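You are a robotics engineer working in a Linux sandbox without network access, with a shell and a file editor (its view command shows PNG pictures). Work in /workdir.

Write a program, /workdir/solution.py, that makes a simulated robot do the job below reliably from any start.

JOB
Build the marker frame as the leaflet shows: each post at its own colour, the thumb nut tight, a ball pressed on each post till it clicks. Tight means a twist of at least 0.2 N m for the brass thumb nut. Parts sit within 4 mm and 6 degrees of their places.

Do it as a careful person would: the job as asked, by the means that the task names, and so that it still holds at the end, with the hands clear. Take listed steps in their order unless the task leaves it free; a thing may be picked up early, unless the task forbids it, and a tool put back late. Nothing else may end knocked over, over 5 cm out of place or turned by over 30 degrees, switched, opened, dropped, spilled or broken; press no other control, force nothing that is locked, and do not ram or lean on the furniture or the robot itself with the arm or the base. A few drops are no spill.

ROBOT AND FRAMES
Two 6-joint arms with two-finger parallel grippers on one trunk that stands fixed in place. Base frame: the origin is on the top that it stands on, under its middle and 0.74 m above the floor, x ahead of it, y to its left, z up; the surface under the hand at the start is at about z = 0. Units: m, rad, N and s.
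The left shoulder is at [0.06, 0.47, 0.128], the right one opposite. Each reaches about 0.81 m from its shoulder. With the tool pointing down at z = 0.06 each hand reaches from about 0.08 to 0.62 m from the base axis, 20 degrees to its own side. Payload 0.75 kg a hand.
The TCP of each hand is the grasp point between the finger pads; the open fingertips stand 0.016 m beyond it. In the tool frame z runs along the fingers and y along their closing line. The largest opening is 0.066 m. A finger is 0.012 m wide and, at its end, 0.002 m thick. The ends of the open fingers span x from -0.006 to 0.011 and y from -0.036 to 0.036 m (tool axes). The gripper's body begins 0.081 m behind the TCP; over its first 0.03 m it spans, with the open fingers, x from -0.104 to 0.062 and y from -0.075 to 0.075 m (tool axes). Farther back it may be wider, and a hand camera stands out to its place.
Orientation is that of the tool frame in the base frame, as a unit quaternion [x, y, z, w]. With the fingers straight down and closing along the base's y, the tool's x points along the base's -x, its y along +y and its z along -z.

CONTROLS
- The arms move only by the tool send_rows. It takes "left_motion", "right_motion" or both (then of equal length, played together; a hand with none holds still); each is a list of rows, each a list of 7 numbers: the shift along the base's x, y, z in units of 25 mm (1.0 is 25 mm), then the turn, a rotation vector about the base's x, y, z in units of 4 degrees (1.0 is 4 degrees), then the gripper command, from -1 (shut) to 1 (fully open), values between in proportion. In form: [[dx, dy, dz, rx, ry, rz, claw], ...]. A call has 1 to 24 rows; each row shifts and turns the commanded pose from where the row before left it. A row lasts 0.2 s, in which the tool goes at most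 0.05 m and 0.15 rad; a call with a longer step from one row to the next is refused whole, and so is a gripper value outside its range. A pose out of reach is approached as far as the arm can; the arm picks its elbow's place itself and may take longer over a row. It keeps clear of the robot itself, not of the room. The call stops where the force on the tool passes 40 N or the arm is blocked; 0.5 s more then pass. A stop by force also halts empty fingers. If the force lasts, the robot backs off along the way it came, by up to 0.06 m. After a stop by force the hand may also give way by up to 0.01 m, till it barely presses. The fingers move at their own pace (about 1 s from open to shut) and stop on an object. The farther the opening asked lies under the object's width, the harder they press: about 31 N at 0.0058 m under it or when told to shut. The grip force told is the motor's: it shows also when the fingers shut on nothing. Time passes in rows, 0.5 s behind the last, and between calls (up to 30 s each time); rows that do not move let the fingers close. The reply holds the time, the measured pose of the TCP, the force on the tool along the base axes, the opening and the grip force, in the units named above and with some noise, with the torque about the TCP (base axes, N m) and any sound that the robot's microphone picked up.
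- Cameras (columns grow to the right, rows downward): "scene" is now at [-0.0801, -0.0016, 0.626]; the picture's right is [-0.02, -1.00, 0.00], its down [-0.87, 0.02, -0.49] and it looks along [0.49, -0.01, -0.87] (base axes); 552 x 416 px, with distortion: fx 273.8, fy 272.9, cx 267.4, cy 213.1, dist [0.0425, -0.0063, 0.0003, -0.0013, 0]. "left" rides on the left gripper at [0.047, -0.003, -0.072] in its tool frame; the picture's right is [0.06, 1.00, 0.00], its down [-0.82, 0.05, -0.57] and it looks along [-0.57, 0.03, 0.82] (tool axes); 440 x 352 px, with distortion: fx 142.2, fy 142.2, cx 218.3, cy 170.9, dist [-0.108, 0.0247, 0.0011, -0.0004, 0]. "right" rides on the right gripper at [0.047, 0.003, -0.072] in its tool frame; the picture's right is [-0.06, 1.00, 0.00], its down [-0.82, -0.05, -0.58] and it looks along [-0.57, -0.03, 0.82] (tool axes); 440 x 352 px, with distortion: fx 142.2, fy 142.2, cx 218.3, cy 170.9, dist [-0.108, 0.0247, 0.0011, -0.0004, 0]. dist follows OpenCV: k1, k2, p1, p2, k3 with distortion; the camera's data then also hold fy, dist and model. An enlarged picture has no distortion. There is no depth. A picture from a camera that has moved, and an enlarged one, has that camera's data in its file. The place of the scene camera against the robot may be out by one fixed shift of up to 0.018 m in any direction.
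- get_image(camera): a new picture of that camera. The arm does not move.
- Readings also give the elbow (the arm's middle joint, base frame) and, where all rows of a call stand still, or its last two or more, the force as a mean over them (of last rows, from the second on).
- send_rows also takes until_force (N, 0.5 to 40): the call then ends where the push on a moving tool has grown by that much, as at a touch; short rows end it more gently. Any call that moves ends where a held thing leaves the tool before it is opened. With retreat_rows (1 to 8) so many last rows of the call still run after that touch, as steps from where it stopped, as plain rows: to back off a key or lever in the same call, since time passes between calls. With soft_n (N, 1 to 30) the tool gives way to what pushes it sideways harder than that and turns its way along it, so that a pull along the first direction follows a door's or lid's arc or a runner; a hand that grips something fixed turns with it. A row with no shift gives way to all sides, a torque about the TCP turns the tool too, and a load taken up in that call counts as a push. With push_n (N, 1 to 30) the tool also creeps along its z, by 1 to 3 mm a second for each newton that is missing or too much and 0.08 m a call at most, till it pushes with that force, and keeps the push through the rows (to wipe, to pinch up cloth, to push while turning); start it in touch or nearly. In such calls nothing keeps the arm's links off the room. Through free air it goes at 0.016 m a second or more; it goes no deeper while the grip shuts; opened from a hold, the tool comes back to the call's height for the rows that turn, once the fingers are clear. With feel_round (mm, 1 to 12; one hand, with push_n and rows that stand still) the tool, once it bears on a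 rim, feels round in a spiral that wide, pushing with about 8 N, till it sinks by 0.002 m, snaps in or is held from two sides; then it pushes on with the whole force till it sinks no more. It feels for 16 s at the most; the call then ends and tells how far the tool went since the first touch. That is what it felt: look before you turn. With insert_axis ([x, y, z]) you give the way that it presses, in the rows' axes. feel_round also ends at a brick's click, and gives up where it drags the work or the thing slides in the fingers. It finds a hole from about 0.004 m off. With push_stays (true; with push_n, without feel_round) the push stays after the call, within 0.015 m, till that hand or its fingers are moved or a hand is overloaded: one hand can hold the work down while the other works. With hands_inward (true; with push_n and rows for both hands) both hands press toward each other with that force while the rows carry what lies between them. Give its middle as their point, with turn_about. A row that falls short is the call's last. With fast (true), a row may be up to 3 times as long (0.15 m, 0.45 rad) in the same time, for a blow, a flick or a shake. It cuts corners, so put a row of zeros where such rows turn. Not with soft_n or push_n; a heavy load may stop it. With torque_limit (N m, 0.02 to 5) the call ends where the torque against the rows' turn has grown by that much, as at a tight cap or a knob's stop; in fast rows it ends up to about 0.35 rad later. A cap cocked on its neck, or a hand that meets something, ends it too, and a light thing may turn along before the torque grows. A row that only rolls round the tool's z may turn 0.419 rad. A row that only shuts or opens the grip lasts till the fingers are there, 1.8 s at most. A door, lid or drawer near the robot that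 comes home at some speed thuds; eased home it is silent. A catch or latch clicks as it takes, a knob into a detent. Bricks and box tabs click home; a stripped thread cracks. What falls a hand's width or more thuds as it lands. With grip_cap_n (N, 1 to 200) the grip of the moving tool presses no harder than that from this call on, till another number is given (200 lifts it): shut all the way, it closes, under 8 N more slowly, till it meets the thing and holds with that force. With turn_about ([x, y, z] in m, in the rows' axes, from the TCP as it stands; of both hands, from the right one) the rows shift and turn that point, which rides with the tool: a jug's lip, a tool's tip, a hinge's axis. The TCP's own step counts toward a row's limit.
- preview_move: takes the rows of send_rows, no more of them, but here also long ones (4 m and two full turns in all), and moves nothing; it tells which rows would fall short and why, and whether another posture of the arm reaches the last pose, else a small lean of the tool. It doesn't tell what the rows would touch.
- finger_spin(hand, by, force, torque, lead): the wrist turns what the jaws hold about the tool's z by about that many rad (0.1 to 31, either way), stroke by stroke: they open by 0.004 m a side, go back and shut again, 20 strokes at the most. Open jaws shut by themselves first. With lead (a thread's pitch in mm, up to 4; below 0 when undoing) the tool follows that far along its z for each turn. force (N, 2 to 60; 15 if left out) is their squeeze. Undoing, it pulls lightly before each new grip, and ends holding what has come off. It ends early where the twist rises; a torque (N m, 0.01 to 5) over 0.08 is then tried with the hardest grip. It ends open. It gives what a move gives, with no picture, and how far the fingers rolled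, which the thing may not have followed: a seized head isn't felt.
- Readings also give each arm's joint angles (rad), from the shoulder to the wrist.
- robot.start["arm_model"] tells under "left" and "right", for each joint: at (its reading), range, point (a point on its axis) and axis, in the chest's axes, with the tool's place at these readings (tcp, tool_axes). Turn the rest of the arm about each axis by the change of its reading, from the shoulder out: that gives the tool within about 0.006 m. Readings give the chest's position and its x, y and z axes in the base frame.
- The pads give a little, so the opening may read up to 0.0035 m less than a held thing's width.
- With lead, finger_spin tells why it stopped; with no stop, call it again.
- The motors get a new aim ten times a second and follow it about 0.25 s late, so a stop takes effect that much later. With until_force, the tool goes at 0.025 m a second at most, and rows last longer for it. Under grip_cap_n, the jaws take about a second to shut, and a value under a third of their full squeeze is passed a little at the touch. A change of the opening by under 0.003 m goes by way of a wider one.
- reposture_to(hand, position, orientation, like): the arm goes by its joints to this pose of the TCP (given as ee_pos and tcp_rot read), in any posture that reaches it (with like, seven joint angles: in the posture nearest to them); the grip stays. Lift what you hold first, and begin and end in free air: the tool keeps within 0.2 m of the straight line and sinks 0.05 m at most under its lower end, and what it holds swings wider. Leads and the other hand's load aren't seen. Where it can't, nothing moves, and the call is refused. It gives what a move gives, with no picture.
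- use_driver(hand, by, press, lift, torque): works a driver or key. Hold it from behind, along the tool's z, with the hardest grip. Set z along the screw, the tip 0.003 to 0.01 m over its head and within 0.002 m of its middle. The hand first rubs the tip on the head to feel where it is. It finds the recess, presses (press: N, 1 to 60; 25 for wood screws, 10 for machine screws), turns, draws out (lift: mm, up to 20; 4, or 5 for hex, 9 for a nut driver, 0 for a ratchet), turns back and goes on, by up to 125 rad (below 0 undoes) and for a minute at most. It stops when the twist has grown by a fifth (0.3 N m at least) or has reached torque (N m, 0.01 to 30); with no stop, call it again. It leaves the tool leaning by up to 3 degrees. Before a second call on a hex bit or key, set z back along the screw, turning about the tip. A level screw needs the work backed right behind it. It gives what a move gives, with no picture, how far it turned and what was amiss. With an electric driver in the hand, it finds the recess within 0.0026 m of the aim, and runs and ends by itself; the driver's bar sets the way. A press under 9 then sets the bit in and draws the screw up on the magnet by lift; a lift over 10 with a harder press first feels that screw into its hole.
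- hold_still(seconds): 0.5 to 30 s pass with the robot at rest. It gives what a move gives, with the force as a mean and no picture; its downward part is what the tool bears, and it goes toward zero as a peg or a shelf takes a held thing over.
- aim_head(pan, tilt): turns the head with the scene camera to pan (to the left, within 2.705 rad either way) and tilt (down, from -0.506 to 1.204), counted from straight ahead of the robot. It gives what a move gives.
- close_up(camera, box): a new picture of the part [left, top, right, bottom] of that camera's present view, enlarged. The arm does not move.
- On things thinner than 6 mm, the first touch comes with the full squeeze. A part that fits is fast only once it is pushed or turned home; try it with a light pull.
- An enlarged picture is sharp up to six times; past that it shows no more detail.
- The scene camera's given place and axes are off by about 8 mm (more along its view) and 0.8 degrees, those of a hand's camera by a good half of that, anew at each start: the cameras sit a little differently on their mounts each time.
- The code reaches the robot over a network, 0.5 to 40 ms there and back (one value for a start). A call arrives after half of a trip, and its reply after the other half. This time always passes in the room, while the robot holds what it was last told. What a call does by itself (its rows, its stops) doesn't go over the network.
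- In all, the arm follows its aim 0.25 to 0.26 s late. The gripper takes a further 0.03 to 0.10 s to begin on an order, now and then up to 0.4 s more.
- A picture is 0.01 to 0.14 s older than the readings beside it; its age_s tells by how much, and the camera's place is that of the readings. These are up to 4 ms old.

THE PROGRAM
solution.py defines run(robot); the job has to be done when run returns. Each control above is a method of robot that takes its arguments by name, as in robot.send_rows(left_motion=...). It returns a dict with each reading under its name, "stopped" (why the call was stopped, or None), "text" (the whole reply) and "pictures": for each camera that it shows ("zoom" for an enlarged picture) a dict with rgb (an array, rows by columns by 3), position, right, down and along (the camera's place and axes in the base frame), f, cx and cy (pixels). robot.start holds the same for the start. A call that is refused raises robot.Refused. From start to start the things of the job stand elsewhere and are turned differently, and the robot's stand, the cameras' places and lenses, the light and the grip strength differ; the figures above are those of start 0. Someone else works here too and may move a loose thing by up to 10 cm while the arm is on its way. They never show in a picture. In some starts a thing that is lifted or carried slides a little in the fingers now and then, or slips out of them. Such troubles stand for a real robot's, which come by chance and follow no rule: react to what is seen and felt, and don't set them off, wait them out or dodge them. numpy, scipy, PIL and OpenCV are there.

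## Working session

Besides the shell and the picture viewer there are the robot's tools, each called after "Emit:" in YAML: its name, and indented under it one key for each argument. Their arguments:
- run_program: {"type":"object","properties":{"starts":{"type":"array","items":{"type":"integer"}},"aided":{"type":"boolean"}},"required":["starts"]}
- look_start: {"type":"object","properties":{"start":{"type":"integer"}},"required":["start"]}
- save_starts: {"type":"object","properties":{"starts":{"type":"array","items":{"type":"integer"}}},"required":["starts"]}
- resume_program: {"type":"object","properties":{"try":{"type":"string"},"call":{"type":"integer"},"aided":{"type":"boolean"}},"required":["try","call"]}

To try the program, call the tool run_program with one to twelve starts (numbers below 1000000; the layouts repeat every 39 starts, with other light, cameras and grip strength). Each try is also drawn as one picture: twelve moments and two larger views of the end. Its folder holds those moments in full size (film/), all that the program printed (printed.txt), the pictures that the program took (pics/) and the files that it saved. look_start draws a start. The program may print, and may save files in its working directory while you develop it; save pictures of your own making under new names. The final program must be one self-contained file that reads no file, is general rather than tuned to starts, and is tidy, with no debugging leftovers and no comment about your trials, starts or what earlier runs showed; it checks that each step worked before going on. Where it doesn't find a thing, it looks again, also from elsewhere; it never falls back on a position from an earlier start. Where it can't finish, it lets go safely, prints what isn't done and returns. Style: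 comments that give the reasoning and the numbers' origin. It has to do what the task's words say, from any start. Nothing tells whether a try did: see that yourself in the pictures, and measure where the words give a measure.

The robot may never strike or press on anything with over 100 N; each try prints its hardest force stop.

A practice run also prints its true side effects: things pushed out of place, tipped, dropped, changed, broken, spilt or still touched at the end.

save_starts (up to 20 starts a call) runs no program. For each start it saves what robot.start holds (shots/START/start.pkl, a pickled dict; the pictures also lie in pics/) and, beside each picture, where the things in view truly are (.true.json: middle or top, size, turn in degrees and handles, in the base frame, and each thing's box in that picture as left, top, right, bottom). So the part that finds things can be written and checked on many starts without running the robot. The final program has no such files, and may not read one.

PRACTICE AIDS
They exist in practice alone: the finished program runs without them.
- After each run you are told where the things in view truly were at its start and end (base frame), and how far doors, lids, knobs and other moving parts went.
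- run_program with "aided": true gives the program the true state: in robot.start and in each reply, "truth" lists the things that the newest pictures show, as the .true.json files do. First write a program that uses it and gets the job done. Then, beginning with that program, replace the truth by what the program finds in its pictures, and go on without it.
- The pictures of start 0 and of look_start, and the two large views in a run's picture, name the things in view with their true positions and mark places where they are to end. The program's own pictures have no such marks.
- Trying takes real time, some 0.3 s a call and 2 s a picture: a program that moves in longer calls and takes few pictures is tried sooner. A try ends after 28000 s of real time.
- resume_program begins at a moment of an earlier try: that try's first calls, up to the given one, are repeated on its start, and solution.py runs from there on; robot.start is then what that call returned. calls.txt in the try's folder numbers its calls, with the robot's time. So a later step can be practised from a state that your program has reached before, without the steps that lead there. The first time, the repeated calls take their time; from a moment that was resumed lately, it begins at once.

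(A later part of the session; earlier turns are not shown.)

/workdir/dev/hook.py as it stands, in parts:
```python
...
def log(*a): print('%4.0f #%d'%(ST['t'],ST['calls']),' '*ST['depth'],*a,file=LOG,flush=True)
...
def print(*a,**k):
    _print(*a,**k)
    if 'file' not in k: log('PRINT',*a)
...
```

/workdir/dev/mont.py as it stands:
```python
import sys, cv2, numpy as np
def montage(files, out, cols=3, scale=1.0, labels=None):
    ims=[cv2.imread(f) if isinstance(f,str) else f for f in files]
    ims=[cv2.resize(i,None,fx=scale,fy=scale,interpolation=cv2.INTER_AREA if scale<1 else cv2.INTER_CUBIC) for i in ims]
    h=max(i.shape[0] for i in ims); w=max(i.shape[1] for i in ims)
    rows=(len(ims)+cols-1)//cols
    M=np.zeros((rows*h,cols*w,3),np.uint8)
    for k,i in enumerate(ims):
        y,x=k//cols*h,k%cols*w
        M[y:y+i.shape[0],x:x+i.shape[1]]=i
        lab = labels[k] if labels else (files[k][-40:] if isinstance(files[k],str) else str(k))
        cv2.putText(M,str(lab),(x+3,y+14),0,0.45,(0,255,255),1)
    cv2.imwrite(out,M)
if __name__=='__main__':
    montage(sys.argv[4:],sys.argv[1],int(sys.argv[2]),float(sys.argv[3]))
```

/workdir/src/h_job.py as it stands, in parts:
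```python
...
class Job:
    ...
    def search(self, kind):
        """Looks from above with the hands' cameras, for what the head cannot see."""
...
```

```bash
cd /workdir; cat src/g_survey.py; cat dev/ed.py dev/mk.sh dev/hook.py dev/tail_run.py dev/faults.py
```

```text
# ---------------------------------------------------------- finding the things

SHARP = 1000  # focal length of the head's panorama: about 0.7 mm a pixel on the table
UPRIGHT = 0.1  # parts mostly stand upright: another way must fit better by this share


def within_reach(points):
    return (np.abs(points[..., 0] - 0.24) < 0.33) & (np.abs(points[..., 1]) < 0.72)


class Head:
    def __init__(self, robot):
        self.robot, self.gains = robot, 1.0

    def aim(self, pan):
        self.robot.aim_head(pan=pan, tilt=1.13)  # sees from the mast's foot to past the arms' reach
        self.picture = self.robot.get_image(camera="scene")["pictures"]["scene"]
        self.camera = View(self.picture)

    def tiles(self):
        size = self.camera.size
        pixels = np.mgrid[0:size[0]:60j, 0:size[1]:60j].reshape(2, -1).T
        pixels = pixels[within_reach(self.camera.at_height(pixels, 0))]
        low, span = pixels.min(0), np.ptp(pixels, axis=0)
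        counts = np.int32(span / size * SHARP / self.camera.focal + 0.7)
        for cell in np.ndindex(*counts):
            corners = low + (cell + np.array([[0], [1]])) * span / counts
            if np.all((pixels > corners[0]) & (pixels < corners[1]), axis=1).any():
                box = np.clip(corners + [[-4], [4]], 0, size).astype(int).ravel().tolist()
                yield self.robot.close_up(camera="scene", box=box)["pictures"]["zoom"]

    def look(self):
        """The table in one sharp picture, pieced together from close-ups."""
        zoom = SHARP / self.camera.focal[0]
        size, middle = np.int32(self.camera.size * zoom), self.camera.middle * zoom
        rgb = np.zeros((size[1], size[0], 3), np.uint8)
        for tile in self.tiles():
            scale = SHARP / tile["f"]
            shift = middle - 0.5 - scale * (np.array([tile["cx"], tile["cy"]]) - 0.5)
            cv2.warpAffine(np.uint8(tile["rgb"]), np.c_[scale * np.eye(2), shift], tuple(size), rgb,
                           cv2.INTER_LINEAR, cv2.BORDER_TRANSPARENT)
        view = View({**self.picture, "rgb": rgb, "f": SHARP, "fy": SHARP, "cx": middle[0],
                     "cy": middle[1], "dist": np.zeros(5)}, self.gains)
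        view.frame = self.camera.frame
        return view


def white_balance(view, plate):
    """The gains under which the plate's white arrow has no colour cast."""
    arrow = apply(plate.frame, cloud((-68, -46), (-4, 4), (14.6, 14.6), 2))
    white = np.median(view.sample(view.project(arrow)), axis=0)
    return np.clip(white.mean() / (white + 1e-3), 0.85, 1.15)


def silhouette(view, things, but=()):
    """The pixels that the things cover, but for some solids, with 3 mm to spare."""
    mask = np.zeros(view.rgb.shape[:2], np.uint8)
    for thing in things:
        for solid in thing.solids:
            if solid not in but:
                hull = cv2.convexHull(np.int32(view.project(apply(thing.frame, solid.corners))))
                cv2.fillConvexPoly(mask, hull, 1)
                cv2.polylines(mask, [hull], True, 1, int(6 * MM / view.pixel_size(thing.place)) + 1)
    return mask > 0


def opened(mask, radius, regrown=None):
    """What is left of a mask where a disc of that radius fits into it."""
    core = cv2.distanceTransform(np.uint8(mask), cv2.DIST_L2, 5) > radius
    return cv2.distanceTransform(np.uint8(~core), cv2.DIST_L2, 5) <= (regrown or radius)


def blobs(mask, least):
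    """The pixels of each patch of a mask with at least so many, largest first."""
    count, labels, stats, _ = cv2.connectedComponentsWithStats(np.uint8(mask))
    for label in sorted(range(1, count), key=lambda label: -stats[label, 4]):
        x, y, width, height, area = stats[label]
        if area >= least:
            yield np.argwhere(labels[y:y + height, x:x + width] == label)[:, ::-1] + [x, y]


def rests(kind):
    """A part in all the ways that it can rest at the origin, upright first."""
    return [part(kind, pose(turn=rot(EZ * yaw) @ rot(EY * angle * DEG))).resting(np.zeros(3))
            for angle in RESTS[kind]
            for yaw in (YAWS[::1 if kind in POST_LENGTHS else 2] if angle % 180 else [0])]


def convincing(view, fit):
    """Whether enough of a part's outline shows. To the head, a ball's shaded side melts into the mat."""
    return fit.support > (0.4 if fit.thing.kind == "ball" and not view.riders else 0.55)


class Survey:
    """One view of the table from above, sorted by colour."""

    def __init__(self, view):
        self.view = view
        self.per_mm = MM / view.pixel_size(view.at_height(view.middle, 0))
        self.cells = view.project(Relief.ground())
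        self.blind = silhouette(view, view.blockers)
        # The mat is the commonest colour; shadows change its brightness but not its tint.
        seen = ~self.on_ground(self.blind) & within_reach(Relief.ground())
        mat = np.median(view.sample(self.cells)[seen], axis=0)
        self.light = mat.mean()

        def matches(rgb):
            light = rgb.mean(2) / self.light
            tint = rgb / (light[..., None] + 1e-3)
            return (norm(tint - mat) < 0.65 * norm(mat - self.light)) & (light > 0.25)

        alike = view.where(matches)
        _, labels, stats, _ = cv2.connectedComponentsWithStats(np.uint8(alike), connectivity=4)
        self.mat = alike & (stats[:, 4] > (50 * self.per_mm) ** 2)[labels]

    def on_ground(self, mask):
        """A mask of the picture as one of the relief's cells, set where they are out of sight."""
        return cv2.remap(np.uint8(mask), np.float32(self.cells), None, cv2.INTER_NEAREST, borderValue=1) > 0

    def mask(self, colour):
        mask = self.view.where(lambda rgb: likeness(colour, rgb) > 0.4) & ~self.mat
        if colour == "grey":  # half a ball's width sorts out rims, pins and blurred edges
            mask &= self.view.where(lambda rgb: rgb.mean(2) > 0.6 * self.light)
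            return opened(mask, 5 * self.per_mm)
        return opened(mask, 1.2 * self.per_mm)

    def blobs(self, mask, least=60):
        """Patches of at least so many square mm; the smallest, a short post, shows 200."""
        return [blob for blob in blobs(mask, least * self.per_mm ** 2)
                if within_reach(self.view.at_height(blob.mean(0), 0.02))]

    def by_marks(self, thing, known, reach, doubt, height=0.0):
        """Finds the plate or the bar, from red and yellow patches as far apart as its own."""
        marks, spots = [], []
        for paint in ("red", "yellow"):
            marks.append(next(solid.centre for solid in thing.solids if solid.colour == paint))
            unpainted = [solid for other in known for solid in other.solids if solid.colour != paint]
            patches = self.blobs(self.mask(paint) & ~silhouette(self.view, known, but=unpainted))
            spots.append([self.view.at_height(patch.mean(0), height + marks[-1][2]) for patch in patches])
        red, yellow = marks
        guesses = []
        for a, b in itertools.product(*spots):
            if abs(norm(a - b) - norm(red - yellow)) < reach * MM:
                yaw = np.arctan2(*(a - b)[1::-1]) - np.arctan2(*(red - yellow)[1::-1])
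                guesses += [thing.at(pose((a + b - turn @ (red + yellow)) / 2, turn))
                            for turn in (rot(EZ * (yaw + off * DEG)) for off in (-5, 0, 5))]
        if guesses:
            fit = locate([self.view], guesses, reach, 3, doubt, known)
            fit = Fit([self.view], fit.thing, doubt, known)
            if fit.support > 0.5:
                return fit.thing
        return None

    def boards(self):
        """The wooden rack (0.18 m long) and tray (0.21 m) that the parts come on."""
        ground = Relief.ground() + EZ * (RACK_TOP + TRAY_TOP) / 2 * MM
        hue, saturation, value = cv2.split(
            cv2.cvtColor(self.view.sample(self.view.project(ground)), cv2.COLOR_RGB2HSV))
        wood = (np.abs(hue - 40) < 18) & (np.abs(saturation - 0.3) < 0.17) & within_reach(ground)
        wood &= value > 0.85 * np.median(value[within_reach(ground)])
        wood = ~opened(~opened(wood, 1.5), 4)  # closes the gaps that the posts cut
        for cells in blobs(wood, 0.015 / Relief.CELL ** 2):
            middle, size, angle = cv2.minAreaRect(np.float32(cells[:, ::-1]))
            x, y = np.array(size) * Relief.CELL / MM / 2
            if max(x, y) < 120:
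                kind, top = ("rack", RACK_TOP) if max(x, y) < 98 else ("tray", TRAY_TOP)
                place = np.r_[np.array(middle) * Relief.CELL + Relief.CORNER, 0]
                yield Thing(kind, [box("wood", (-x, x), (-y, y), (0, top))],
                            pose(place, rot(EZ * angle * DEG)))

    def strange(self, known):
        return ~self.mat & ~self.blind & ~silhouette(self.view, known)

    def clutter(self, known):
        """Heights for whatever else is there, and for all beyond the mat's edge. Nothing is taken
        to be steeper than the leaflet on its stand, which rises 3 mm for each mm that it covers."""
        edge = cv2.convexHull(cv2.findNonZero(np.uint8(~self.on_ground(~self.mat))))
        beyond = cv2.fillConvexPoly(np.ones(Relief.SHAPE, np.uint8), edge, 0)
        strange = opened(self.on_ground(self.strange(known)) | beyond, 3)
        depth = cv2.distanceTransform(np.uint8(strange), cv2.DIST_L2, 5) * Relief.CELL
        return np.minimum(3 * depth, 0.3)

    def parts(self, known, floors):
        """The small parts that account for patches of their colours which nothing known does."""
        # The leaflet and the furniture have such patches too, but well within something bulky.
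        found, bulky = [], opened(self.strange(known), 20 * self.per_mm, 36 * self.per_mm)
        for colour, kinds in (("red", ["red"]), ("blue", ["blue"]), ("green", ["level"]),
                              ("brass", ["yellow", "nut"]), ("grey", ["ball"])):
            mask = self.mask(colour)
            mask &= ~silhouette(self.view, known + found, but=[floor.solids[0] for floor in floors])
            least = 220 if colour == "grey" else 60  # grey is common: half a ball has to show
            patches = self.blobs(mask, least)
            while patches:
                patch = patches.pop(0)
                if bulky[patch[:, 1], patch[:, 0]].mean() > 0.9:
                    continue
                fit = self.explain(patch, kinds, floors, known + found)
                rest = np.zeros_like(mask)
                rest[patch[:, 1], patch[:, 0]] = True
                rest &= ~silhouette(self.view, [fit.thing])
                if convincing(self.view, fit) and rest.sum() < 0.65 * len(patch):
                    found.append(fit.thing)
                    patches = self.blobs(rest, least) + patches
        return [thing for thing in found if self.stands_out(thing, known + found)]

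    def stands_out(self, thing, known):
        """Whether a fitted part is seen whole and on its own, and so is no piece of something else.

        A ball's lit side is at least as bright as the mat; the plate and grey plastic are darker.
        """
        view, own = self.view, silhouette(self.view, [thing])
        around = (grown(np.uint8(own), int(5 * self.per_mm)) > 0) & ~own
        light = np.percentile(view.sample(view.project(thing.place + lattice(8, 2))).mean(1), 80)
        return (view.inside(view.project(thing.corners)).all()
                and (self.strange(known) | self.blind)[around].mean() < 0.33
                and (thing.kind != "ball" or light > 0.95 * self.light))

    def explain(self, blob, kinds, floors, known):
        """The best fit to a patch among all the ways that those kinds of part can rest."""
        reach, fits = min(0.6 * norm(blob - blob.mean(0)).max() / self.per_mm + 2, 30), []
        for kind in kinds:
            guesses = [guess for thing in rests(kind) for guess in self.grounded(thing, blob.mean(0), floors)]
            if kind in POST_LENGTHS:
                # In one view, a post in the rack looks like one that lies pointing away.
                fit = locate([self.view], guesses[:1], reach, 2, doubts(2, 1, 2, 1), known)
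                if convincing(self.view, fit) and fit.thing.place[2] > 2 * MM:
                    return fit
            fits.append(locate([self.view], guesses, reach, 2, doubts(2, 1, 3, 6), known, favour=UPRIGHT))
        return max(fits, key=lambda fit: fit.merit)

    def grounded(self, thing, pixel, floors):
        """The thing with its middle on a pixel's ray, on each floor that is there, highest first."""
        def covers(floor, spot):
            return floor.hit(spot + EZ, -EZ[None])[0] < np.inf

        middle, spots = apply(thing.frame, thing.solids[0].centre), []
        for floor in sorted(floors, key=lambda floor: -floor.top):
            racked = floor.kind == "rack" and thing.kind in POST_LENGTHS and not tilt(thing.frame)
            spot = self.view.at_height(pixel, floor.top - racked * RACK_HOLES * MM + middle[2])
            spots += [spot] if covers(floor, spot) else []
        on_table = self.view.at_height(pixel, middle[2])
        if not (spots and any(covers(floor, on_table) for floor in floors)):
            spots.append(on_table)
        return [thing.at(shifted(thing.frame, spot - middle)) for spot in spots]


class Table:
    """All that is known of the things on the table."""

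    def __init__(self, body):
        self.body, self.plate, self.built, self.skew = body, None, [], 0.0
        self.boards, self.loose = [], []
        self.clutter = np.zeros(Relief.SHAPE, np.float32)

    def seat(self, step):
        """A part's pose on the plate. The bar has some play, and takes along all that is on it."""
        return pose(turn=rot(EZ * self.skew * (step.seat[2] >= HEAD_TOP * MM))) @ pose(step.seat)

    def site(self, but=None):
        """The plate with all that is built on it, as one thing."""
        added = [Placed(solid, self.seat(step))
                 for step in self.built if step is not but for solid in SOLIDS[step.kind]]
        return Thing("plate", SOLIDS["plate"] + added, self.plate)

    def seated(self, step, proud=0.0):
        return part(step.kind, self.plate @ self.seat(step) @ pose(EZ * proud))

    def take_back(self, step):
        self.built = [other for other in self.built if other is not step]
        self.skew *= step.kind != "bar"

    def things(self, but=None):
        site = [] if self.plate is None else [self.site()]
        return [thing for thing in site + self.boards + self.loose + self.body if thing is not but]

    def relief(self, but=None):
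        return Relief(self.things(but), self.clutter)

    def update(self, view):
        """Takes in the head's view: checks what was known, and finds what was not."""
        survey, doubt = Survey(view), doubts(3, 0.5, 0.2, 2)
        fit = Fit([view], self.site().at(flat(self.plate)), doubt)
        site = fit.thing if fit.support > 0.5 else survey.by_marks(fit.thing, [], 42, doubt)
        if not site:
            raise Setback("the plate is not to be seen")
        self.plate, self.boards = flat(site.frame), list(survey.boards())
        self.loose = [thing for thing in self.loose if convincing(
            view, locate([view], [thing], 4, 2, doubts(1.5, 1, 2, 2), self.things(but=thing)))]
        self.discover(survey)
        self.clutter = survey.clutter(self.things())

    def discover(self, survey):
        for height in (0, HEAD_TOP * MM):  # the bar may have been left on top of the plate
            if not any(known.kind == "bar" for known in self.loose + self.built):
                bar = survey.by_marks(part("bar", pose()), self.things(), 24, doubts(4, 8, 6, 3), height)
                self.loose += [bar] if bar else []
        deck = Thing("deck", SOLIDS["plate"][:1], self.plate)
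        self.loose += survey.parts(self.things(), [deck, *self.boards])


def sub(p,a,b):
    p='/workdir/'+p; s=open(p).read(); assert s.count(a)==1,(p,s.count(a),a); open(p,'w').write(s.replace(a,b))
def between(p,a,b,new):
    p='/workdir/'+p; s=open(p).read(); i=s.index(a); k=s.index(b,i+1) if b else len(s); open(p,'w').write(s[:i]+new+s[k:])
A,B,C,D,E,F,G,H,Z=['src/'+n+'.py' for n in 'a_geometry b_models c_vision d_arm e_planning f_calibration g_survey h_job z_main'.split()]
#!/bin/bash
# usage: mk.sh [tail files]  -> concatenates src into solution.py
cd /workdir
cat src/[a-y]*.py ${@:-src/z_main.py} > solution.py
python3 -c "import ast;ast.parse(open('/workdir/solution.py').read())"
import pickle,time,sys,traceback
np.set_printoptions(precision=1,suppress=True,linewidth=200)
U=doubts(1,1,1,1)
NAMES={'bubble level':'level','long red post':'red','marker ball':'ball','brass thumb nut':'nut','cross bar':'bar','medium blue post':'blue','short yellow post':'yellow','marker plate':'plate'}
LOG=open('log.txt','w'); ST={'t':0,'n':0,'calls':0,'depth':0,'truth':None}
def log(*a): print('%4.0f #%d'%(ST['t'],ST['calls']),' '*ST['depth'],*a,file=LOG,flush=True)
def draw(view,things,others=(),scale=2):
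    im=cv2.resize(np.uint8(np.clip(view.rgb[:,:,::-1],0,255)),None,fx=scale,fy=scale,interpolation=cv2.INTER_CUBIC)
    for t in things:
        o=Outline(view,t,[x for x in [*things,*others] if x is not t])
        if not len(o.points): continue
        o.search(4); off,w=o.match(np.zeros(len(o.points)),1.0)
        for p,a,b in zip(o.pixels,off,w):
            cv2.circle(im,tuple(np.int32(np.round(((p+.5)*scale-.5)*16))),16,(0,255,0) if b>.08 and abs(a)<1.2 else (255,0,255),-1,cv2.LINE_AA,4)
    return im
def save(tag,im):
    ST['n']+=1; cv2.imwrite('o%03d_%s.jpg'%(ST['n'],tag),im); return 'o%03d'%ST['n']
def brief(t): return '%s%s t%.0f'%(t.kind,np.int32(np.round(t.place*1000)),tilt(t.frame)/DEG)
def plain(x):
    if isinstance(x,(list,tuple)): return [plain(y) for y in x]
    if isinstance(x,(View,Thing,Cylinder,Sphere,Prism,Placed)): return {'__':type(x).__name__,**{k:(cv2.imencode('.png',np.uint8(np.clip(v+.5,0,255)))[1] if k=='rgb' else plain(v)) for k,v in vars(x).items()}}
    return x
def note(fit,views,guess,others,who,args=None):
    if who in ('take','check_hold','judge') and args: pickle.dump(plain(args),open('o%03d_%s.pkl'%(ST['n']+1,who),'wb'))
    if who in ('take','check_hold','sight_seat','judge','sight_plate','find_mount','inspect','measure_skew'):
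        log(who,brief(fit.thing),'sup %.2f n %d'%(fit.support,fit.count),gap(guess.frame,guess.toward(fit.thing.frame).frame if guess.kind not in('plate','fingers') else fit.thing.frame)/U,save(who,np.hstack([draw(v,[fit.thing],others,1.5) for v in views])))
_Fit,_locate=Fit,locate
def Fit(views,guess,doubt,others=()):
    f=_Fit(views,guess,doubt,others); who=sys._getframe(1).f_code.co_name
    if who in('check_hold','take'): log('same sup %.2f n %d'%(f.support,f.count))
    elif who not in('sight_seat','sight_plate'): note(f,views,guess,others,who)
    return f
def locate(views,guesses,reach,step,doubt,others=(),**k):
    f=_locate(views,guesses,reach,step,doubt,others,**k); note(f,views,guesses[0],others,sys._getframe(1).f_code.co_name,[views,guesses,reach,step,doubt,others,list(k.items())]); return f
class Spy:
    def __init__(s,r): s.r=r; s.start=r.start; s.Refused=r.Refused
    def __getattr__(s,n):
        def f(**k):
            r=getattr(s.r,n)(**k); ST['calls']+=1; ST['t']=r.get('time',ST['t']); ST['truth']=r.get('truth',ST['truth']); ST['last']=r if 'left_ee_pos' in r else ST.get('last'); ST['grip']=max(r.get('left_grasp_force',0),r.get('right_grasp_force',0)) or ST.get('grip')
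            extra=[l for l in r['text'].split('\n') if l.startswith(('heard','stopped','felt','feel')) or 'out of reach' in l]
            opt={a:b for a,b in k.items() if not a.endswith('motion') and a!='insert_axis'}
            if n=='send_rows' and (extra or opt):
                h='left' if 'left_motion' in k else 'right'; log(opt,'F',r[h+'_ft_force'],'T',r[h+'_wrist_torque'],'w',r[h+'_gripper_width'],extra)
            elif extra: log(n,extra)
            return r
        return f
def wrap(cls,name,after=None,before=None):
    g=getattr(cls,name)
    def f(self,*a,**k):
        if before: before(self,*a)
        r=g(self,*a,**k)
        if after: after(self,r,*a)
        return r
    setattr(cls,name,f)
def _upd(t,r,view):
    log('survey',' '.join(brief(x) for x in t.things()[:-3]))
    im=draw(view,t.things()[:-3],(),1); m=np.argwhere(im.any(2)); im=im[m[:,0].min():m[:,0].max()]; log(save('survey',im))
wrap(Table,'update',_upd)
def snapshot(j,*a):
    t=j.table; idx=lambda s:[i for i,x in enumerate(j.steps) if x is s][0]
    pickle.dump(dict(start={k:v for k,v in ST['start'].items() if k not in('pictures','truth','text')},cam={s:{k:v for k,v in p.items() if k!='rgb'} for s,p in [*ST['start']['pictures'].items(),('head',j.head.picture)]},head=(j.head.camera.frame,j.head.gains),plate=t.plate,built=[idx(s) for s in t.built],loose=[(x.kind,x.frame) for x in t.loose],tight=j.tight,skew=t.skew,
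      boards=[(b.kind,b.solids[0].corners,b.frame) for b in t.boards],clutter=np.uint8(t.clutter*500),
      arms=[{**{k:v for k,v in vars(a).items() if k not in('robot','camera','held')},'held':a.held and (a.held.kind,a.held.frame)} for a in j.arms]),open('s%04d.pkl'%ST['calls'],'wb'))
wrap(Job,'advance',None,snapshot)
wrap(Job,'plan',lambda j,m,step:log('PLAN',step.name,m.arm.side,'cost %.1f'%m.cost,brief(m.thing),'lean %.0f'%(np.arctan2(-m.held.axis[0],-m.held.axis[2])/DEG),'via '+brief(m.thing.at(m.rest)) if m.rest is not None else ''))
for _n in('press_home','start_thread'): wrap(Job,_n,lambda j,r,arm,step,*a:log('home',r,gap(arm.load.toward(j.table.seated(step).frame).frame,arm.load.frame)/U),lambda j,arm,step,*a:log('mouth',gap(arm.load.toward(j.table.seated(step).frame).frame,arm.load.frame)/U,arm.upthrust))
wrap(Job,'measure_skew',lambda j,r,*a:log('skew %.1f'%(j.table.skew/DEG)))
wrap(Job,'take',lambda j,r,m:log('held w %.1f'%(m.arm.width*1000),ST.get('grip'),gap(m.held.frame,m.held.toward(m.arm.held.frame).frame)/U))
_calibrate=calibrate
def calibrate(*a):
    r=_calibrate(*a); log('cal',r[1]*1000); return r
wrap(Job,'calibrate',lambda j,r:[log(a.side,a.offsets/DEG,gap(a.told_mount,a.mount)/U,a.gains*100) for a in j.arms])
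_print=print
def print(*a,**k):
    _print(*a,**k)
    if 'file' not in k: log('PRINT',*a)
_follow=Arm.follow
def _f(self,path):
    aim0=self.aim
    try: return _follow(self,path)
    except Setback as e:
        if 'stopped' in str(e): pickle.dump((self.side,aim0,path-self.offsets,self.joints,ST['last']['text']),open('stop%04d.pkl'%ST['calls'],'wb'))
        raise
Arm.follow=_f
def run(robot):
    ST['start']=robot.start
    job=resume(robot) if 'SNAP' in globals() else Job(Spy(robot))
    try:
        try: job.build()
        finally: job.wind_up()
    except Exception: log(traceback.format_exc()); print(traceback.format_exc()[-300:])
FL={'plan':None,'arm':None}
def _faults(j):
    if FL['plan'] is None:
        r=FL['rng']=np.random.default_rng(int(abs(sum(ST['start']['left_ee_pos']))*1e6)+SEED)
        FL['plan']={int(i):('drop' if k<NDROP else 'alarm' if k==NDROP else 'search') for k,i in enumerate(r.choice(15,NDROP+2,replace=False,p=np.array([2,1,1,1,1,1,1,1,1,2,2,1,1,1,1])/18))}
        log('FAULTS',FL['plan'])
    return FL['plan'].get(len(j.table.built))
_seat=Job.seat
def _s(j,arm,step):
    if _faults(j)=='drop': del FL['plan'][len(j.table.built)]; FL['arm']=arm
    if _faults(j)=='alarm': del FL['plan'][len(j.table.built)]; FL['alarm']=int(FL['rng'].integers(1,3))
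    return _seat(j,arm,step)
Job.seat=_s
_judge=Job.judge
def _j(j,step,views,slack):
    t,ok=_judge(j,step,views,slack)
    if FL.get('alarm'): FL['alarm']-=1; log('FAULT alarm',ok); ok=False
    return t,ok
Job.judge=_j
_plan=Job.plan
def _p(j,step):
    if _faults(j)=='search':
        del FL['plan'][len(j.table.built)]; log('FAULT search',[brief(t) for t in j.table.loose if t.kind==step.kind]); j.table.loose=[t for t in j.table.loose if t.kind!=step.kind]
    return _plan(j,step)
Job.plan=_p
_send=Arm.send
def _sd(self,steps,**k):
    if FL['arm'] is self:
        FL['arm']=None; n=int(FL['rng'].integers(0,len(steps)))
        if n: _send(self,steps[:n])
        log('FAULT drop',brief(self.load))
        for w in (self.width+.006,0): self.robot.send_rows(**{self.side+'_motion':[[0]*6+[float(2*w/WIDE-1)]]})
        steps=steps[n:]
    return _send(self,steps,**k)
Arm.send=_sd
def _disc(t,r,survey):
    if survey.view.riders: log('found',' '.join(brief(x) for x in t.loose if x not in FL['had']),save('search',draw(survey.view,t.things()[:-3],(),1.5)))
wrap(Table,'discover',_disc,lambda t,s:FL.update(had=list(t.loose)))
SEED=0; NDROP=3
```

```bash
cd /workdir; cat dev/h1.py dev/lib.py; ls runs | tail -15; cat dev/st.py
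```

```text
from lib import *
import multiprocessing as mp,re
cv2.setNumThreads(1)
def one(a):
    f,caution=a
    (views,guesses,reach,step,doubt,others),k=dump(f[:-4]); load=guesses[0]
    same=Fit(views,load,doubts(.1,.1,.2,.2),others)
    slid=locate(views,[load],12,1,doubts(1,1,.2,.2),others,axes=[EZ])
    sw=locate(views,guesses,12,1,doubts(1,1,3,2),others,axes=[EZ],favour=caution)
    d=lambda fit:gap(load.frame,load.toward(fit.thing.frame).frame)/U
    return f,load.kind,caution,[(x.support,x.count,x.merit,d(x)) for x in(same,slid,sw)]
if __name__=='__main__':
    F=[]
    for f in sorted(glob.glob('/workdir/runs/03[24]_*/o*_check_hold.pkl')):
        k=dict(pickle.load(open(f,'rb'))[-1]); F.append((f,k['favour']))
    with mp.Pool(2) as p: R=p.map(one,F)
    pickle.dump(R,open('/tmp/h1.pkl','wb'))
    print(collections.Counter((r[1],r[2]) for r in R))
    for f,kind,c,(a,b,s) in R:
        old=s[0]>.45 and s[2]>a[2]+c*a[1]
        new='swung' if s[0]>.45 and s[2]>max(a[2],b[2])+c*s[1] else 'slid' if b[0]>.45 and b[2]>a[2]+c*b[1] else 'same'
        if (old and norm(s[3][3:])>3) or (c>.1 and (old or new!='same')): print(f[14:-15],kind,c,'old',int(old),new,' '.join('%.2f/%d/%.0f'%x[:3] for x in(a,b,s)),np.round(b[3][:3],1),np.round(s[3],1))
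import glob,pickle,sys,time
for _f in sorted(glob.glob('/workdir/src/[a-y]*.py')): exec(compile(open(_f).read(),_f,'exec'))
np.set_printoptions(precision=2,suppress=True,linewidth=200)
from mont import montage
def draw(view,things,others=(),scale=2,im=None):
    if im is None: im=cv2.resize(np.uint8(np.clip(view.rgb[:,:,::-1],0,255)),None,fx=scale,fy=scale,interpolation=cv2.INTER_CUBIC)
    for t in things:
        o=Outline(view,t,[x for x in [*things,*others] if x is not t])
        if not len(o.points): continue
        o.search(4); off,w=o.match(np.zeros(len(o.points)),1.0)
        for p,a,b in zip(o.pixels,off,w):
            cv2.circle(im,tuple(np.int32(np.round(((p+.5)*scale-.5)*16))),int(max(16,scale*7)),(0,255,0) if b>.08 and abs(a)<1.2 else (255,0,255),-1,cv2.LINE_AA,4)
    return im
def refine(groups,build,P,free,doubt=doubts(5,5,5,5),iters=5,sig=1.0,others=None,reach=4,verbose=True):
    """groups: list of [views, frame]; joint refinement of size parameters."""
    P=dict(P)
    for it in range(iters):
        H=np.eye(len(free))/sig**2; b=np.zeros(len(free)); ss=[];sup=[]
        S0=build(P); Sd=[build({**P,k:P[k]+1e-4}) for k in free]
        for g in groups:
            for v in g[0]:
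                if not hasattr(v,'m0'): v.m0=v.middle.copy()
                v.middle=v.m0+[P.get('ox',0),P.get('oy',0)]
            oth=g[2] if len(g)>2 else ()
            f=Fit(g[0],Thing('x',S0,g[1]),doubt,oth); g[1]=f.thing.frame; sup.append(f.support)
            A=[];B=[];r=[];W=[]
            for v in g[0]:
                o=Outline(v,Thing('x',S0,g[1]),oth); od=[Outline(v,Thing('x',S,g[1]),oth) for S in Sd]
                if not len(o.points) or any(len(d.points)!=len(o.points) for d in od): continue
                o.search(reach); off,w=o.match(np.zeros(len(o.points)),reach/2.5 if it<2 else .8)
                J=np.array([np.sum((d.pixels-o.pixels)*o.normals,1)/1e-4 for d in od]).T
                for i,k in enumerate(('ox','oy')):
                    if k in free: J[:,free.index(k)]=o.normals[:,i]
                A.append(o.slopes(g[1][:3,3])*doubt);B.append(J);r.append(off);W.append(w)
            if not A: continue
            A,B,r,W=np.vstack(A),np.vstack(B),np.concatenate(r),np.concatenate(W)
            Ai=np.linalg.inv((A.T*W)@A+np.eye(6)); C=(B.T*W)@A
            H+=(B.T*W)@B-C@Ai@C.T; b+=(B.T*W)@r-C@Ai@((A.T*W)@r); ss.append(np.sqrt((W*r*r).sum()/W.sum()))
        for k,d in zip(free,np.linalg.solve(H,b)): P[k]+=d
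    print('rms %.3f support %.2f min %.2f'%(np.mean(ss),np.mean(sup),np.min(sup)),' '.join('%s=%.2f(%.2f)'%(k,P[k],s*.4) for k,s in zip(free,np.sqrt(np.diag(np.linalg.inv(H))))))
    return P

import json
def loadpic(f):
    p=json.load(open(f[:-4]+'.json')); p['rgb']=cv2.imread(f)[:,:,::-1].copy(); return p
def truth(s):
    T=json.load(open(glob.glob(f'/workdir/shots/{s%39}/pics/*scene*.true.json')[0])); return T if isinstance(T,list) else T['things']
U=doubts(1,1,1,1)
NAMES={'bubble level':'level','long red post':'red','marker ball':'ball','brass thumb nut':'nut','cross bar':'bar','medium blue post':'blue','short yellow post':'yellow','marker plate':'plate'}
MID={'level':9,'red':46,'blue':36,'yellow':26,'ball':-2.5,'nut':7,'bar':15,'plate':55}
def mid(t): return apply(t.frame,MID[t.kind]*MM*EZ+(t.kind=='bar')*.0187*EX)
def brief(t): return '%s%s t%.0f'%(t.kind,np.int32(np.round(t.place*1000)),tilt(t.frame)/DEG)
class Fake:
    def __init__(s,S): s.start={**S['start'],'pictures':{k:{**p,'rgb':np.zeros((352,440,3) if k in('left','right') else (416,552,3),np.uint8)} for k,p in S['cam'].items()}}
def restore(f):
    S=pickle.load(open(f,'rb')); r=Fake(S); j=Job.__new__(Job); j.arms=[Arm(r,s) for s in('left','right')]
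    for a,d in zip(j.arms,S['arms']): d.pop('limits'); vars(a).update(d); a.held=a.held and part(*a.held)
    j.steps=leaflet(); t=j.table=Table(robot_body([a.shoulder for a in j.arms])); t.plate=S['plate']; t.built=[j.steps[i] for i in S['built']]
    t.loose=[part(*x) for x in S['loose']]; t.boards=[Thing(k,[Prism('wood',c[:4]/MM,c[4:]/MM)],F) for k,c,F in S['boards']]; t.clutter=np.float32(S['clutter']/500); j.failed=[]; j.tight=S['tight']; t.skew=S.get('skew',0); j.bar,j.nut=j.steps[9:11]
    return j
def pano(d):
    F,m=pickle.load(open(d+'/pano.pkl','rb')); rgb=cv2.imread(d+'/pano.png')[:,:,::-1]
    v=View(dict(rgb=rgb[:9,:9],f=SHARP,cx=m[0]+.5,cy=m[1]+.5,right=F[:3,0],down=F[:3,1],along=F[:3,2],position=F[:3,3])); v.rgb=np.float32(rgb); v.size=np.array(rgb.shape[1::-1]); return v
def score(s,T):
    tr=[t for t in truth(s) if t['name'] in NAMES]; p=tr[0]; M=pose([*p['centre'][:2],0],rot(EZ*p['yaw']*DEG))@inv(T.plate); left=list(T.loose); out=[]; worst=0
    for t in tr[1:]:
        k=NAMES[t['name']]; c=[x for x in left if x.kind==k and norm(apply(M,mid(x))-t['centre'])<.009]
        if not c: out.append('MISS %s%s'%(k,t['centre'])); continue
        left.remove(c[0]); worst=max(worst,norm(apply(M,mid(c[0]))-t['centre']))
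        if abs(tilt(c[0].frame)/DEG-t['tilt'])>5: out.append('TILT %s true %d'%(brief(c[0]),t['tilt']))
    return 'worst %.1f '%(worst*1000)+'; '.join(out+['EXTRA '+brief(x) for x in left])
def crop(im):
    m=np.argwhere(im.any(2)); return im[m[:,0].min():m[:,0].max()]
def unplain(x):
    if isinstance(x,list): return [unplain(y) for y in x]
    if isinstance(x,dict) and '__' in x:
        o=object.__new__(globals()[x['__']]); vars(o).update({k:(np.float32(cv2.imdecode(v,1)) if k=='rgb' else unplain(v)) for k,v in x.items() if k!='__'}); return o
    return x
def dump(f):
    *a,k=unplain(pickle.load(open(glob.glob(f+'*.pkl')[0],'rb'))); return a,dict(k)
@functools.cache
def zooms(d):
    Z=sorted(glob.glob(d+'/pics/*_zoom.png'),key=lambda f:int(f.split('/')[-1].split('_')[0])); K=[int(l.split()[0]) for l in open(d+'/calls.txt') if 'close_up' in l]
    return dict(zip(K,Z))
def headview(s):
    """the head's panorama that led to snapshot s"""
    d=s.rsplit('/',1)[0]; n=int(s[-8:-4]); Z=zooms(d); S=pickle.load(open(s,'rb')); T=[]
    while n in Z and json.load(open(Z[n][:-4]+'.json'))['position'][2]>.5 and len(T)<12: T.append(loadpic(Z[n])); n-=1
    h=Head(None); h.picture={**S['cam']['head'],'rgb':np.zeros((416,552,3),np.uint8)}; h.camera=View(h.picture); h.camera.frame,h.gains=S['head']; h.tiles=lambda:T[::-1]
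    return h.look()
033_start36
033_start37
033_start38
034_start100
034_start101
034_start102
034_start103
034_start104
034_start105
034_start106
034_start107
034_start108
034_start109
034_start110
034_start111
import re,glob,sys,collections,numpy as np
np.set_printoptions(precision=2,suppress=True,linewidth=200)
D=collections.defaultdict(list)
for f in sum([sorted(glob.glob(f'/workdir/runs/{r}_*/log.txt')) for r in sys.argv[1:]],[]):
    for l in open(f):
        m=re.search(r'(\w+) (\w+)\[[^\]]*\] t(\d+) sup ([\d.]+) n (\d+) \[([^\]]*)\] (o\d+)',l)
        if m: D[m[1],m[2]].append((float(m[4]),int(m[5]),int(m[3]),np.array(m[6].replace('-',' -').split(),float),f[14:-8].replace('_start','_')+'/'+m[7]))
for k,v in sorted(D.items()):
    s=np.array([x[0] for x in v]); d=np.array([x[3] for x in v]); xy=np.hypot(d[:,0],d[:,1])
    print('%-12s %-7s n%4d sup min %.2f (%s) p10 %.2f med %.2f | xy max %.1f z %.1f..%.1f (%s) tilt max %d'%(*k,len(v),s.min(),v[s.argmin()][4],*np.percentile(s,[10,50]),xy.max(),d[:,2].min(),d[:,2].max(),v[abs(d[:,2]).argmax()][4],max(x[2] for x in v)))
```

```bash
cd /workdir; grep -n -A26 "o061" runs/034_start105/log.txt | cut -c1-190 | head -60; echo; grep -h -B3 "home False" runs/0{28,32,34}_*/log.txt | grep "home False" | cut -c1-100 | awk 'NR<=70'
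```

```text
129: 421 #366  check_hold ball[282 -63 140] t8 sup 0.82 n 74 [-0.1 -0.1  0.2 -7.  -3.4  0.1] o061
130- 421 #366  sight_seat plate[319  19   0] t0 sup 0.92 n 746 [-0.1  0.2 -0.4 -0.2 -0.1  0. ] o062
131- 425 #373  sight_seat plate[319  19   0] t0 sup 0.92 n 804 [ 0.2  0.2  0.4 -0.   0.1 -0.1] o063
132- 428 #376  mouth [ 0.8  0.9  6.3  0.4 -0.1  0. ] 9.0
133- 430 #377  {'push_n': 8} F [0.5, 0.6, 3.3] T [-0.14, 0.07, 0.0] w 0.022 []
134- 433 #378  {'push_n': 14} F [2.9, 2.9, 16.0] T [-0.29, 0.03, 0.04] w 0.022 []
135- 435 #379  {'push_n': 20} F [1.7, 2.0, 21.8] T [-0.28, -0.02, 0.03] w 0.0217 []
136- 437 #380  {'push_n': 1} F [-2.4, -4.2, 3.3] T [0.26, -0.14, -0.01] w 0.0217 []
137- 437 #380  home False [ 2.6 -1.4 -1.5  0.5 -0.2  0. ]
138- 441 #385  same sup 0.18 n 12
139- 441 #385  check_hold ball[283 -62 143] t1 sup 0.84 n 62 [ 0.1 -0.   2.   0.   0.   0. ] o064
140- 441 #385  sight_seat plate[319  19   0] t0 sup 0.80 n 704 [ 0.2 -0.2 -0.2  0.2 -0.3  0.1] o065
141- 443 #389  sight_seat plate[319  19   0] t0 sup 0.81 n 683 [ 0.1  0.1  0.3  0.1  0.  -0. ] o066
142- 448 #395  mouth [ 0.6  0.   6.8  0.1 -0.   0. ] 2.9
143- 451 #396  {'push_n': 8} F [0.4, 1.2, 2.8] T [-0.2, 0.06, 0.08] w 0.0217 []
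144- 453 #397  {'push_n': 14} F [0.8, -1.8, 11.5] T [-0.3, 0.11, 0.07] w 0.0217 []
145- 455 #398  {'push_n': 20} F [3.3, 3.4, 16.8] T [-0.21, 0.09, 0.06] w 0.021 []
146- 457 #399  {'push_n': 1} F [5.9, 8.5, 4.0] T [0.27, -0.25, -0.09] w 0.021 []
147- 457 #399  home False [  8.3   6.2 -75.6   1.9  -1.2   0. ]
148- 465 #405  same sup 0.21 n 13
149- 465 #405  check_hold ball[284 -59 149] t40 sup 0.69 n 48 [  1.4   0.8   3.7  31.1 -24.6   0. ] o067
150- 465 #405  sight_seat plate[319  19   0] t0 sup 0.81 n 710 [-0.4  0.1 -0.2 -0.1  0.   0.1] o068
151- 472 #413  sight_seat plate[319  19  -1] t0 sup 0.82 n 187 [ 0.  -0.6 -0.4  0.   0.2 -0. ] o069
152- 474 #416  mouth [ 1.8  1.3  5.1  0.  -0.   0. ] 3.8
153- 477 #417  {'push_n': 8} F [1.9, 2.5, 2.3] T [-0.12, 0.16, 0.03] w 0.021 []
154- 479 #418  {'push_n': 14} F [2.3, 3.0, 14.9] T [-0.35, 0.0, 0.01] w 0.021 []
155- 481 #419  {'push_n': 20} F [2.0, 0.1, 21.5] T [-0.47, -0.01, 0.04] w 0.021 []

 430 #368  home False [ 1.5  2.4  6.7  0.4 -0.2 -0. ]
 276 #288  home False [ 0.7 -0.4 13.6  0.1  0.   0. ]
 291 #305  home False [-2.2 -0.1 17.  -0.   0.3 -0. ]
 972 #987  home False [ 0.1 -0.  16.2  0.1 -0.1 -0. ]
 984 #1000  home False [-1.6  0.3 16.2 -0.1  0.1  0. ]
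 996 #1013  home False [-1.1  2.3 16.2 -0.1 -0.1 -0. ]
1008 #1025  home False [ 0.1 -0.9 16.6  0.1 -0.1 -0. ]
1020 #1039  home False [ 0.9  0.5 16.5 -0.5 -0.3 -0. ]
 666 #587  home False [-0.3  1.   1.9  1.  -1.   0.4]
 281 #239  home False [ 0.8 -2.5  1.8 -0.6 -0.3  0. ]
1097 #977  home False [-0.5 -1.4  6.2  1.9 -0.5 -0. ]
1177 #1046  home False [-0.6 -0.2  6.3  2.  -0.6  0. ]
 437 #380  home False [ 2.6 -1.4 -1.5  0.5 -0.2  0. ]
 457 #399  home False [  8.3   6.2 -75.6   1.9  -1.2   0. ]
 484 #420  home False [  1.   -0.1 -68.8  -0.1   0.3  -0. ]
 506 #439  home False [ -1.3  -3.3 -72.4   0.8  -0.3   0. ]
 531 #460  home False [ -1.4  -1.5 -69.4   0.    0.2  -0. ]
 578 #487  home False [ 14.5  38.7 -35.3  11.8  -7.2   0. ]
 609 #513  home False [  8.6  -0.3 -70.7   1.9  -1.6   0. ]
 634 #534  home False [ -5.6  -3.1 -65.7   3.3   0.5   0. ]
 174 #136  home False [-0.3  0.1  2.7 -1.8 -0.   0. ]
 210 #155  home False [ 0.2 -0.9  2.8 -0.5  0.8  0. ]
 251 #180  home False [-0.4  0.1  2.6 -1.5 -0.   0. ]
 289 #201  home False [-0.4 -0.5  2.3 -0.8  0.1  0. ]
 324 #223  home False [-0.3 -0.8  2.4 -0.7  0.4  0. ]
 361 #243  home False [-1.  -0.5  2.3 -1.5 -0.   0. ]
 399 #265  home False [ 4.6 -7.3  4.7 -0.9 -0.4 -0. ]
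 435 #284  home False [-0.4  6.3  4.6 -0.4  0.1  0. ]
 490 #325  home False [-0.9 -0.2  2.6 -1.4 -0.   0. ]
 526 #343  home False [-0.6 -0.4  2.4 -1.5  0.5  0. ]
 565 #364  home False [-0.4  0.2  2.4  0.2 -0.4 -0. ]
 605 #387  home False [-0.1 -0.7  2.8 -0.7  0.8  0. ]
 636 #406  home False [ 0.4  0.2  3.2 -0.5  0.7  0. ]
 674 #426  home False [ 0.2 -0.2  3.6 -2.   1.4  0. ]
 713 #448  home False [-0.2 -0.6  3.5 -1.3 -1.3 -0. ]
```

```bash
cd /workdir; cat > dev/hs.py <<'E'
import re,glob,sys,collections,numpy as np
np.set_printoptions(precision=1,suppress=True,linewidth=200)
D=collections.defaultdict(list)
for f in sum([sorted(glob.glob(f'/workdir/runs/{r}_*/log.txt')) for r in sys.argv[1:]],[]):
    kind=None; forces=[]
    for l in open(f):
        m=re.search(r'check_hold (\w+)\[',l)
        if m: kind=m[1]
        m=re.search(r'PLAN.* lean (-?\d+)',l)
        if m: lean=int(m[1])
        m=re.search(r"'push_n': (\d+)",l)
        if m: forces.append(int(m[1]))
        m=re.search(r'mouth \[([^\]]*)\]',l)
        if m: mouth=np.array(m[1].replace('-',' -').split(),float); forces=[]
        m=re.search(r'home (\w+) \[([^\]]*)\]',l)
        if m: D['post' if kind in('red','blue','yellow') else kind,m[1]].append((np.array(m[2].replace('-',' -').split(),float),mouth,max(forces+[0]),f[14:-8],lean))
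for k,v in sorted(D.items()):
    d=np.array([x[0] for x in v]); m=np.array([x[1] for x in v])
    P=[0,2,10,50,90,98,100]
    print(k,len(v),'z',np.percentile(d[:,2],P),'xy',np.percentile(np.hypot(d[:,0],d[:,1]),[50,90,98,100]),'mouth xy',np.percentile(np.hypot(m[:,0],m[:,1]),[50,90,98,100]),'mz',np.percentile(m[:,2],[0,50,100]),dict(collections.Counter(x[2] for x in v)))
print([(x[3][-6:],x[4],x[0][2]) for x in D['level','True']])
E
python3 dev/hs.py 028 032 033 034
```

```text
('ball', 'False') 11 z [-75.6 -75.  -72.4 -65.7   6.3   6.6   6.7] xy [ 3.  10.4 35.1 41.3] mouth xy [ 2.2  4.4 33.9 41.3] mz [-20.6   5.9   6.8] {8: 3, 20: 8}
('ball', 'True') 242 z [-1.9 -1.2 -0.8 -0.3  0.2  0.9  1.7] xy [1.2 2.4 2.9 3.3] mouth xy [0.7 1.3 1.8 2.6] mz [0.6 4.3 9.4] {8: 241, 10: 1}
('bar', 'False') 1 z [1.9 1.9 1.9 1.9 1.9 1.9 1.9] xy [1. 1. 1. 1.] mouth xy [0.8 0.8 0.8 0.8] mz [22.5 22.5 22.5] {9: 1}
('bar', 'True') 42 z [-2.9 -1.7 -1.  -0.3  0.8  1.3  1.5] xy [0.6 1.  1.5 2.3] mouth xy [0.7 1.6 2.2 2.2] mz [16.5 21.9 26.1] {9: 2, 8: 40}
('level', 'False') 15 z [2.3 2.3 2.3 2.7 4.2 4.7 4.7] xy [0.7 4.2 8.  8.6] mouth xy [1.4 3.9 4.1 4.2] mz [2.1 3.8 5.5] {9: 15}
('level', 'True') 45 z [-1.5 -1.4 -1.2 -0.5  0.6  1.3  1.9] xy [0.7 1.1 1.4 2.1] mouth xy [0.6 1.6 2.3 2.5] mz [-0.3  2.6  6.1] {8: 37, 9: 8}
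('nut', 'True') 39 z [3.7 3.7 3.9 4.5 5.2 5.6 5.8] xy [0.4 1.  1.5 2.9] mouth xy [0.7 1.2 1.7 1.8] mz [ 7.  11.1 14.3] {0: 39}
('post', 'False') 43 z [ 1.8  5.2  6.2 16.2 18.8 25.6 25.8] xy [1.5 3.1 5.4 9. ] mouth xy [1.2 1.9 3.2 3.3] mz [14.4 17.2 25.7] {8: 27, 10: 16}
('post', 'True') 249 z [-4.5 -3.1 -2.4 -1.3 -0.4  0.4  1.4] xy [1.4 2.1 2.7 4. ] mouth xy [0.6 1.4 2.2 2.8] mz [12.5 15.8 20. ] {8: 246, 10: 3}
[('tart79', 12, np.float64(0.7)), ('tart83', 11, np.float64(0.7)), ('tart84', 12, np.float64(-0.7)), ('tart85', 12, np.float64(-1.1)), ('tart85', 13, np.float64(-1.0)), ('tart86', 11, np.float64(-1.2)), ('tart88', 12, np.float64(-1.3)), ('tart89', 12, np.float64(-1.1)), ('tart91', 0, np.float64(-1.0)), ('tart93', 12, np.float64(-0.8)), ('tart97', -40, np.float64(0.2)), ('tart16', 12, np.float64(-0.4)), ('tart17', 11, np.float64(-0.8)), ('tart18', 12, np.float64(-1.4)), ('tart20', 12, np.float64(-1.0)), ('tart22', -11, np.float64(-1.1)), ('tart23', -25, np.float64(-0.9)), ('tart25', 13, np.float64(-0.4)), ('tart27', 13, np.float64(-0.5)), ('tart28', 0, np.float64(-0.9)), ('tart29', -11, np.float64(-0.5)), ('tart81', 12, np.float64(-1.2)), ('tart82', -12, np.float64(-0.5)), ('tart20', 52, np.float64(0.5)), ('tart25', 13, np.float64(-0.5)), ('tart27', 12, np.float64(-1.5)), ('tart28', 0, np.float64(0.2)), ('tart31', 12, np.float64(-0.3)), ('tart34', 12, np.float64(-0.5)), ('tart35', 12, np.float64(0.7)), ('tart36', 11, np.float64(-1.3)), ('tart37', 12, np.float64(-0.4)), ('tart38', 22, np.float64(-0.1)), ('art100', -11, np.float64(-0.4)), ('art101', -24, np.float64(0.2)), ('art102', -12, np.float64(-0.7)), ('art103', 13, np.float64(-0.4)), ('art104', -25, np.float64(0.2)), ('art105', 12, np.float64(0.1)), ('art106', 0, np.float64(-0.8)), ('art107', -12, np.float64(-0.4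)), ('art108', 12, np.float64(-0.7)), ('art109', -12, np.float64(-1.1)), ('art110', 11, np.float64(1.9)), ('art111', 32, np.float64(1.2))]
```

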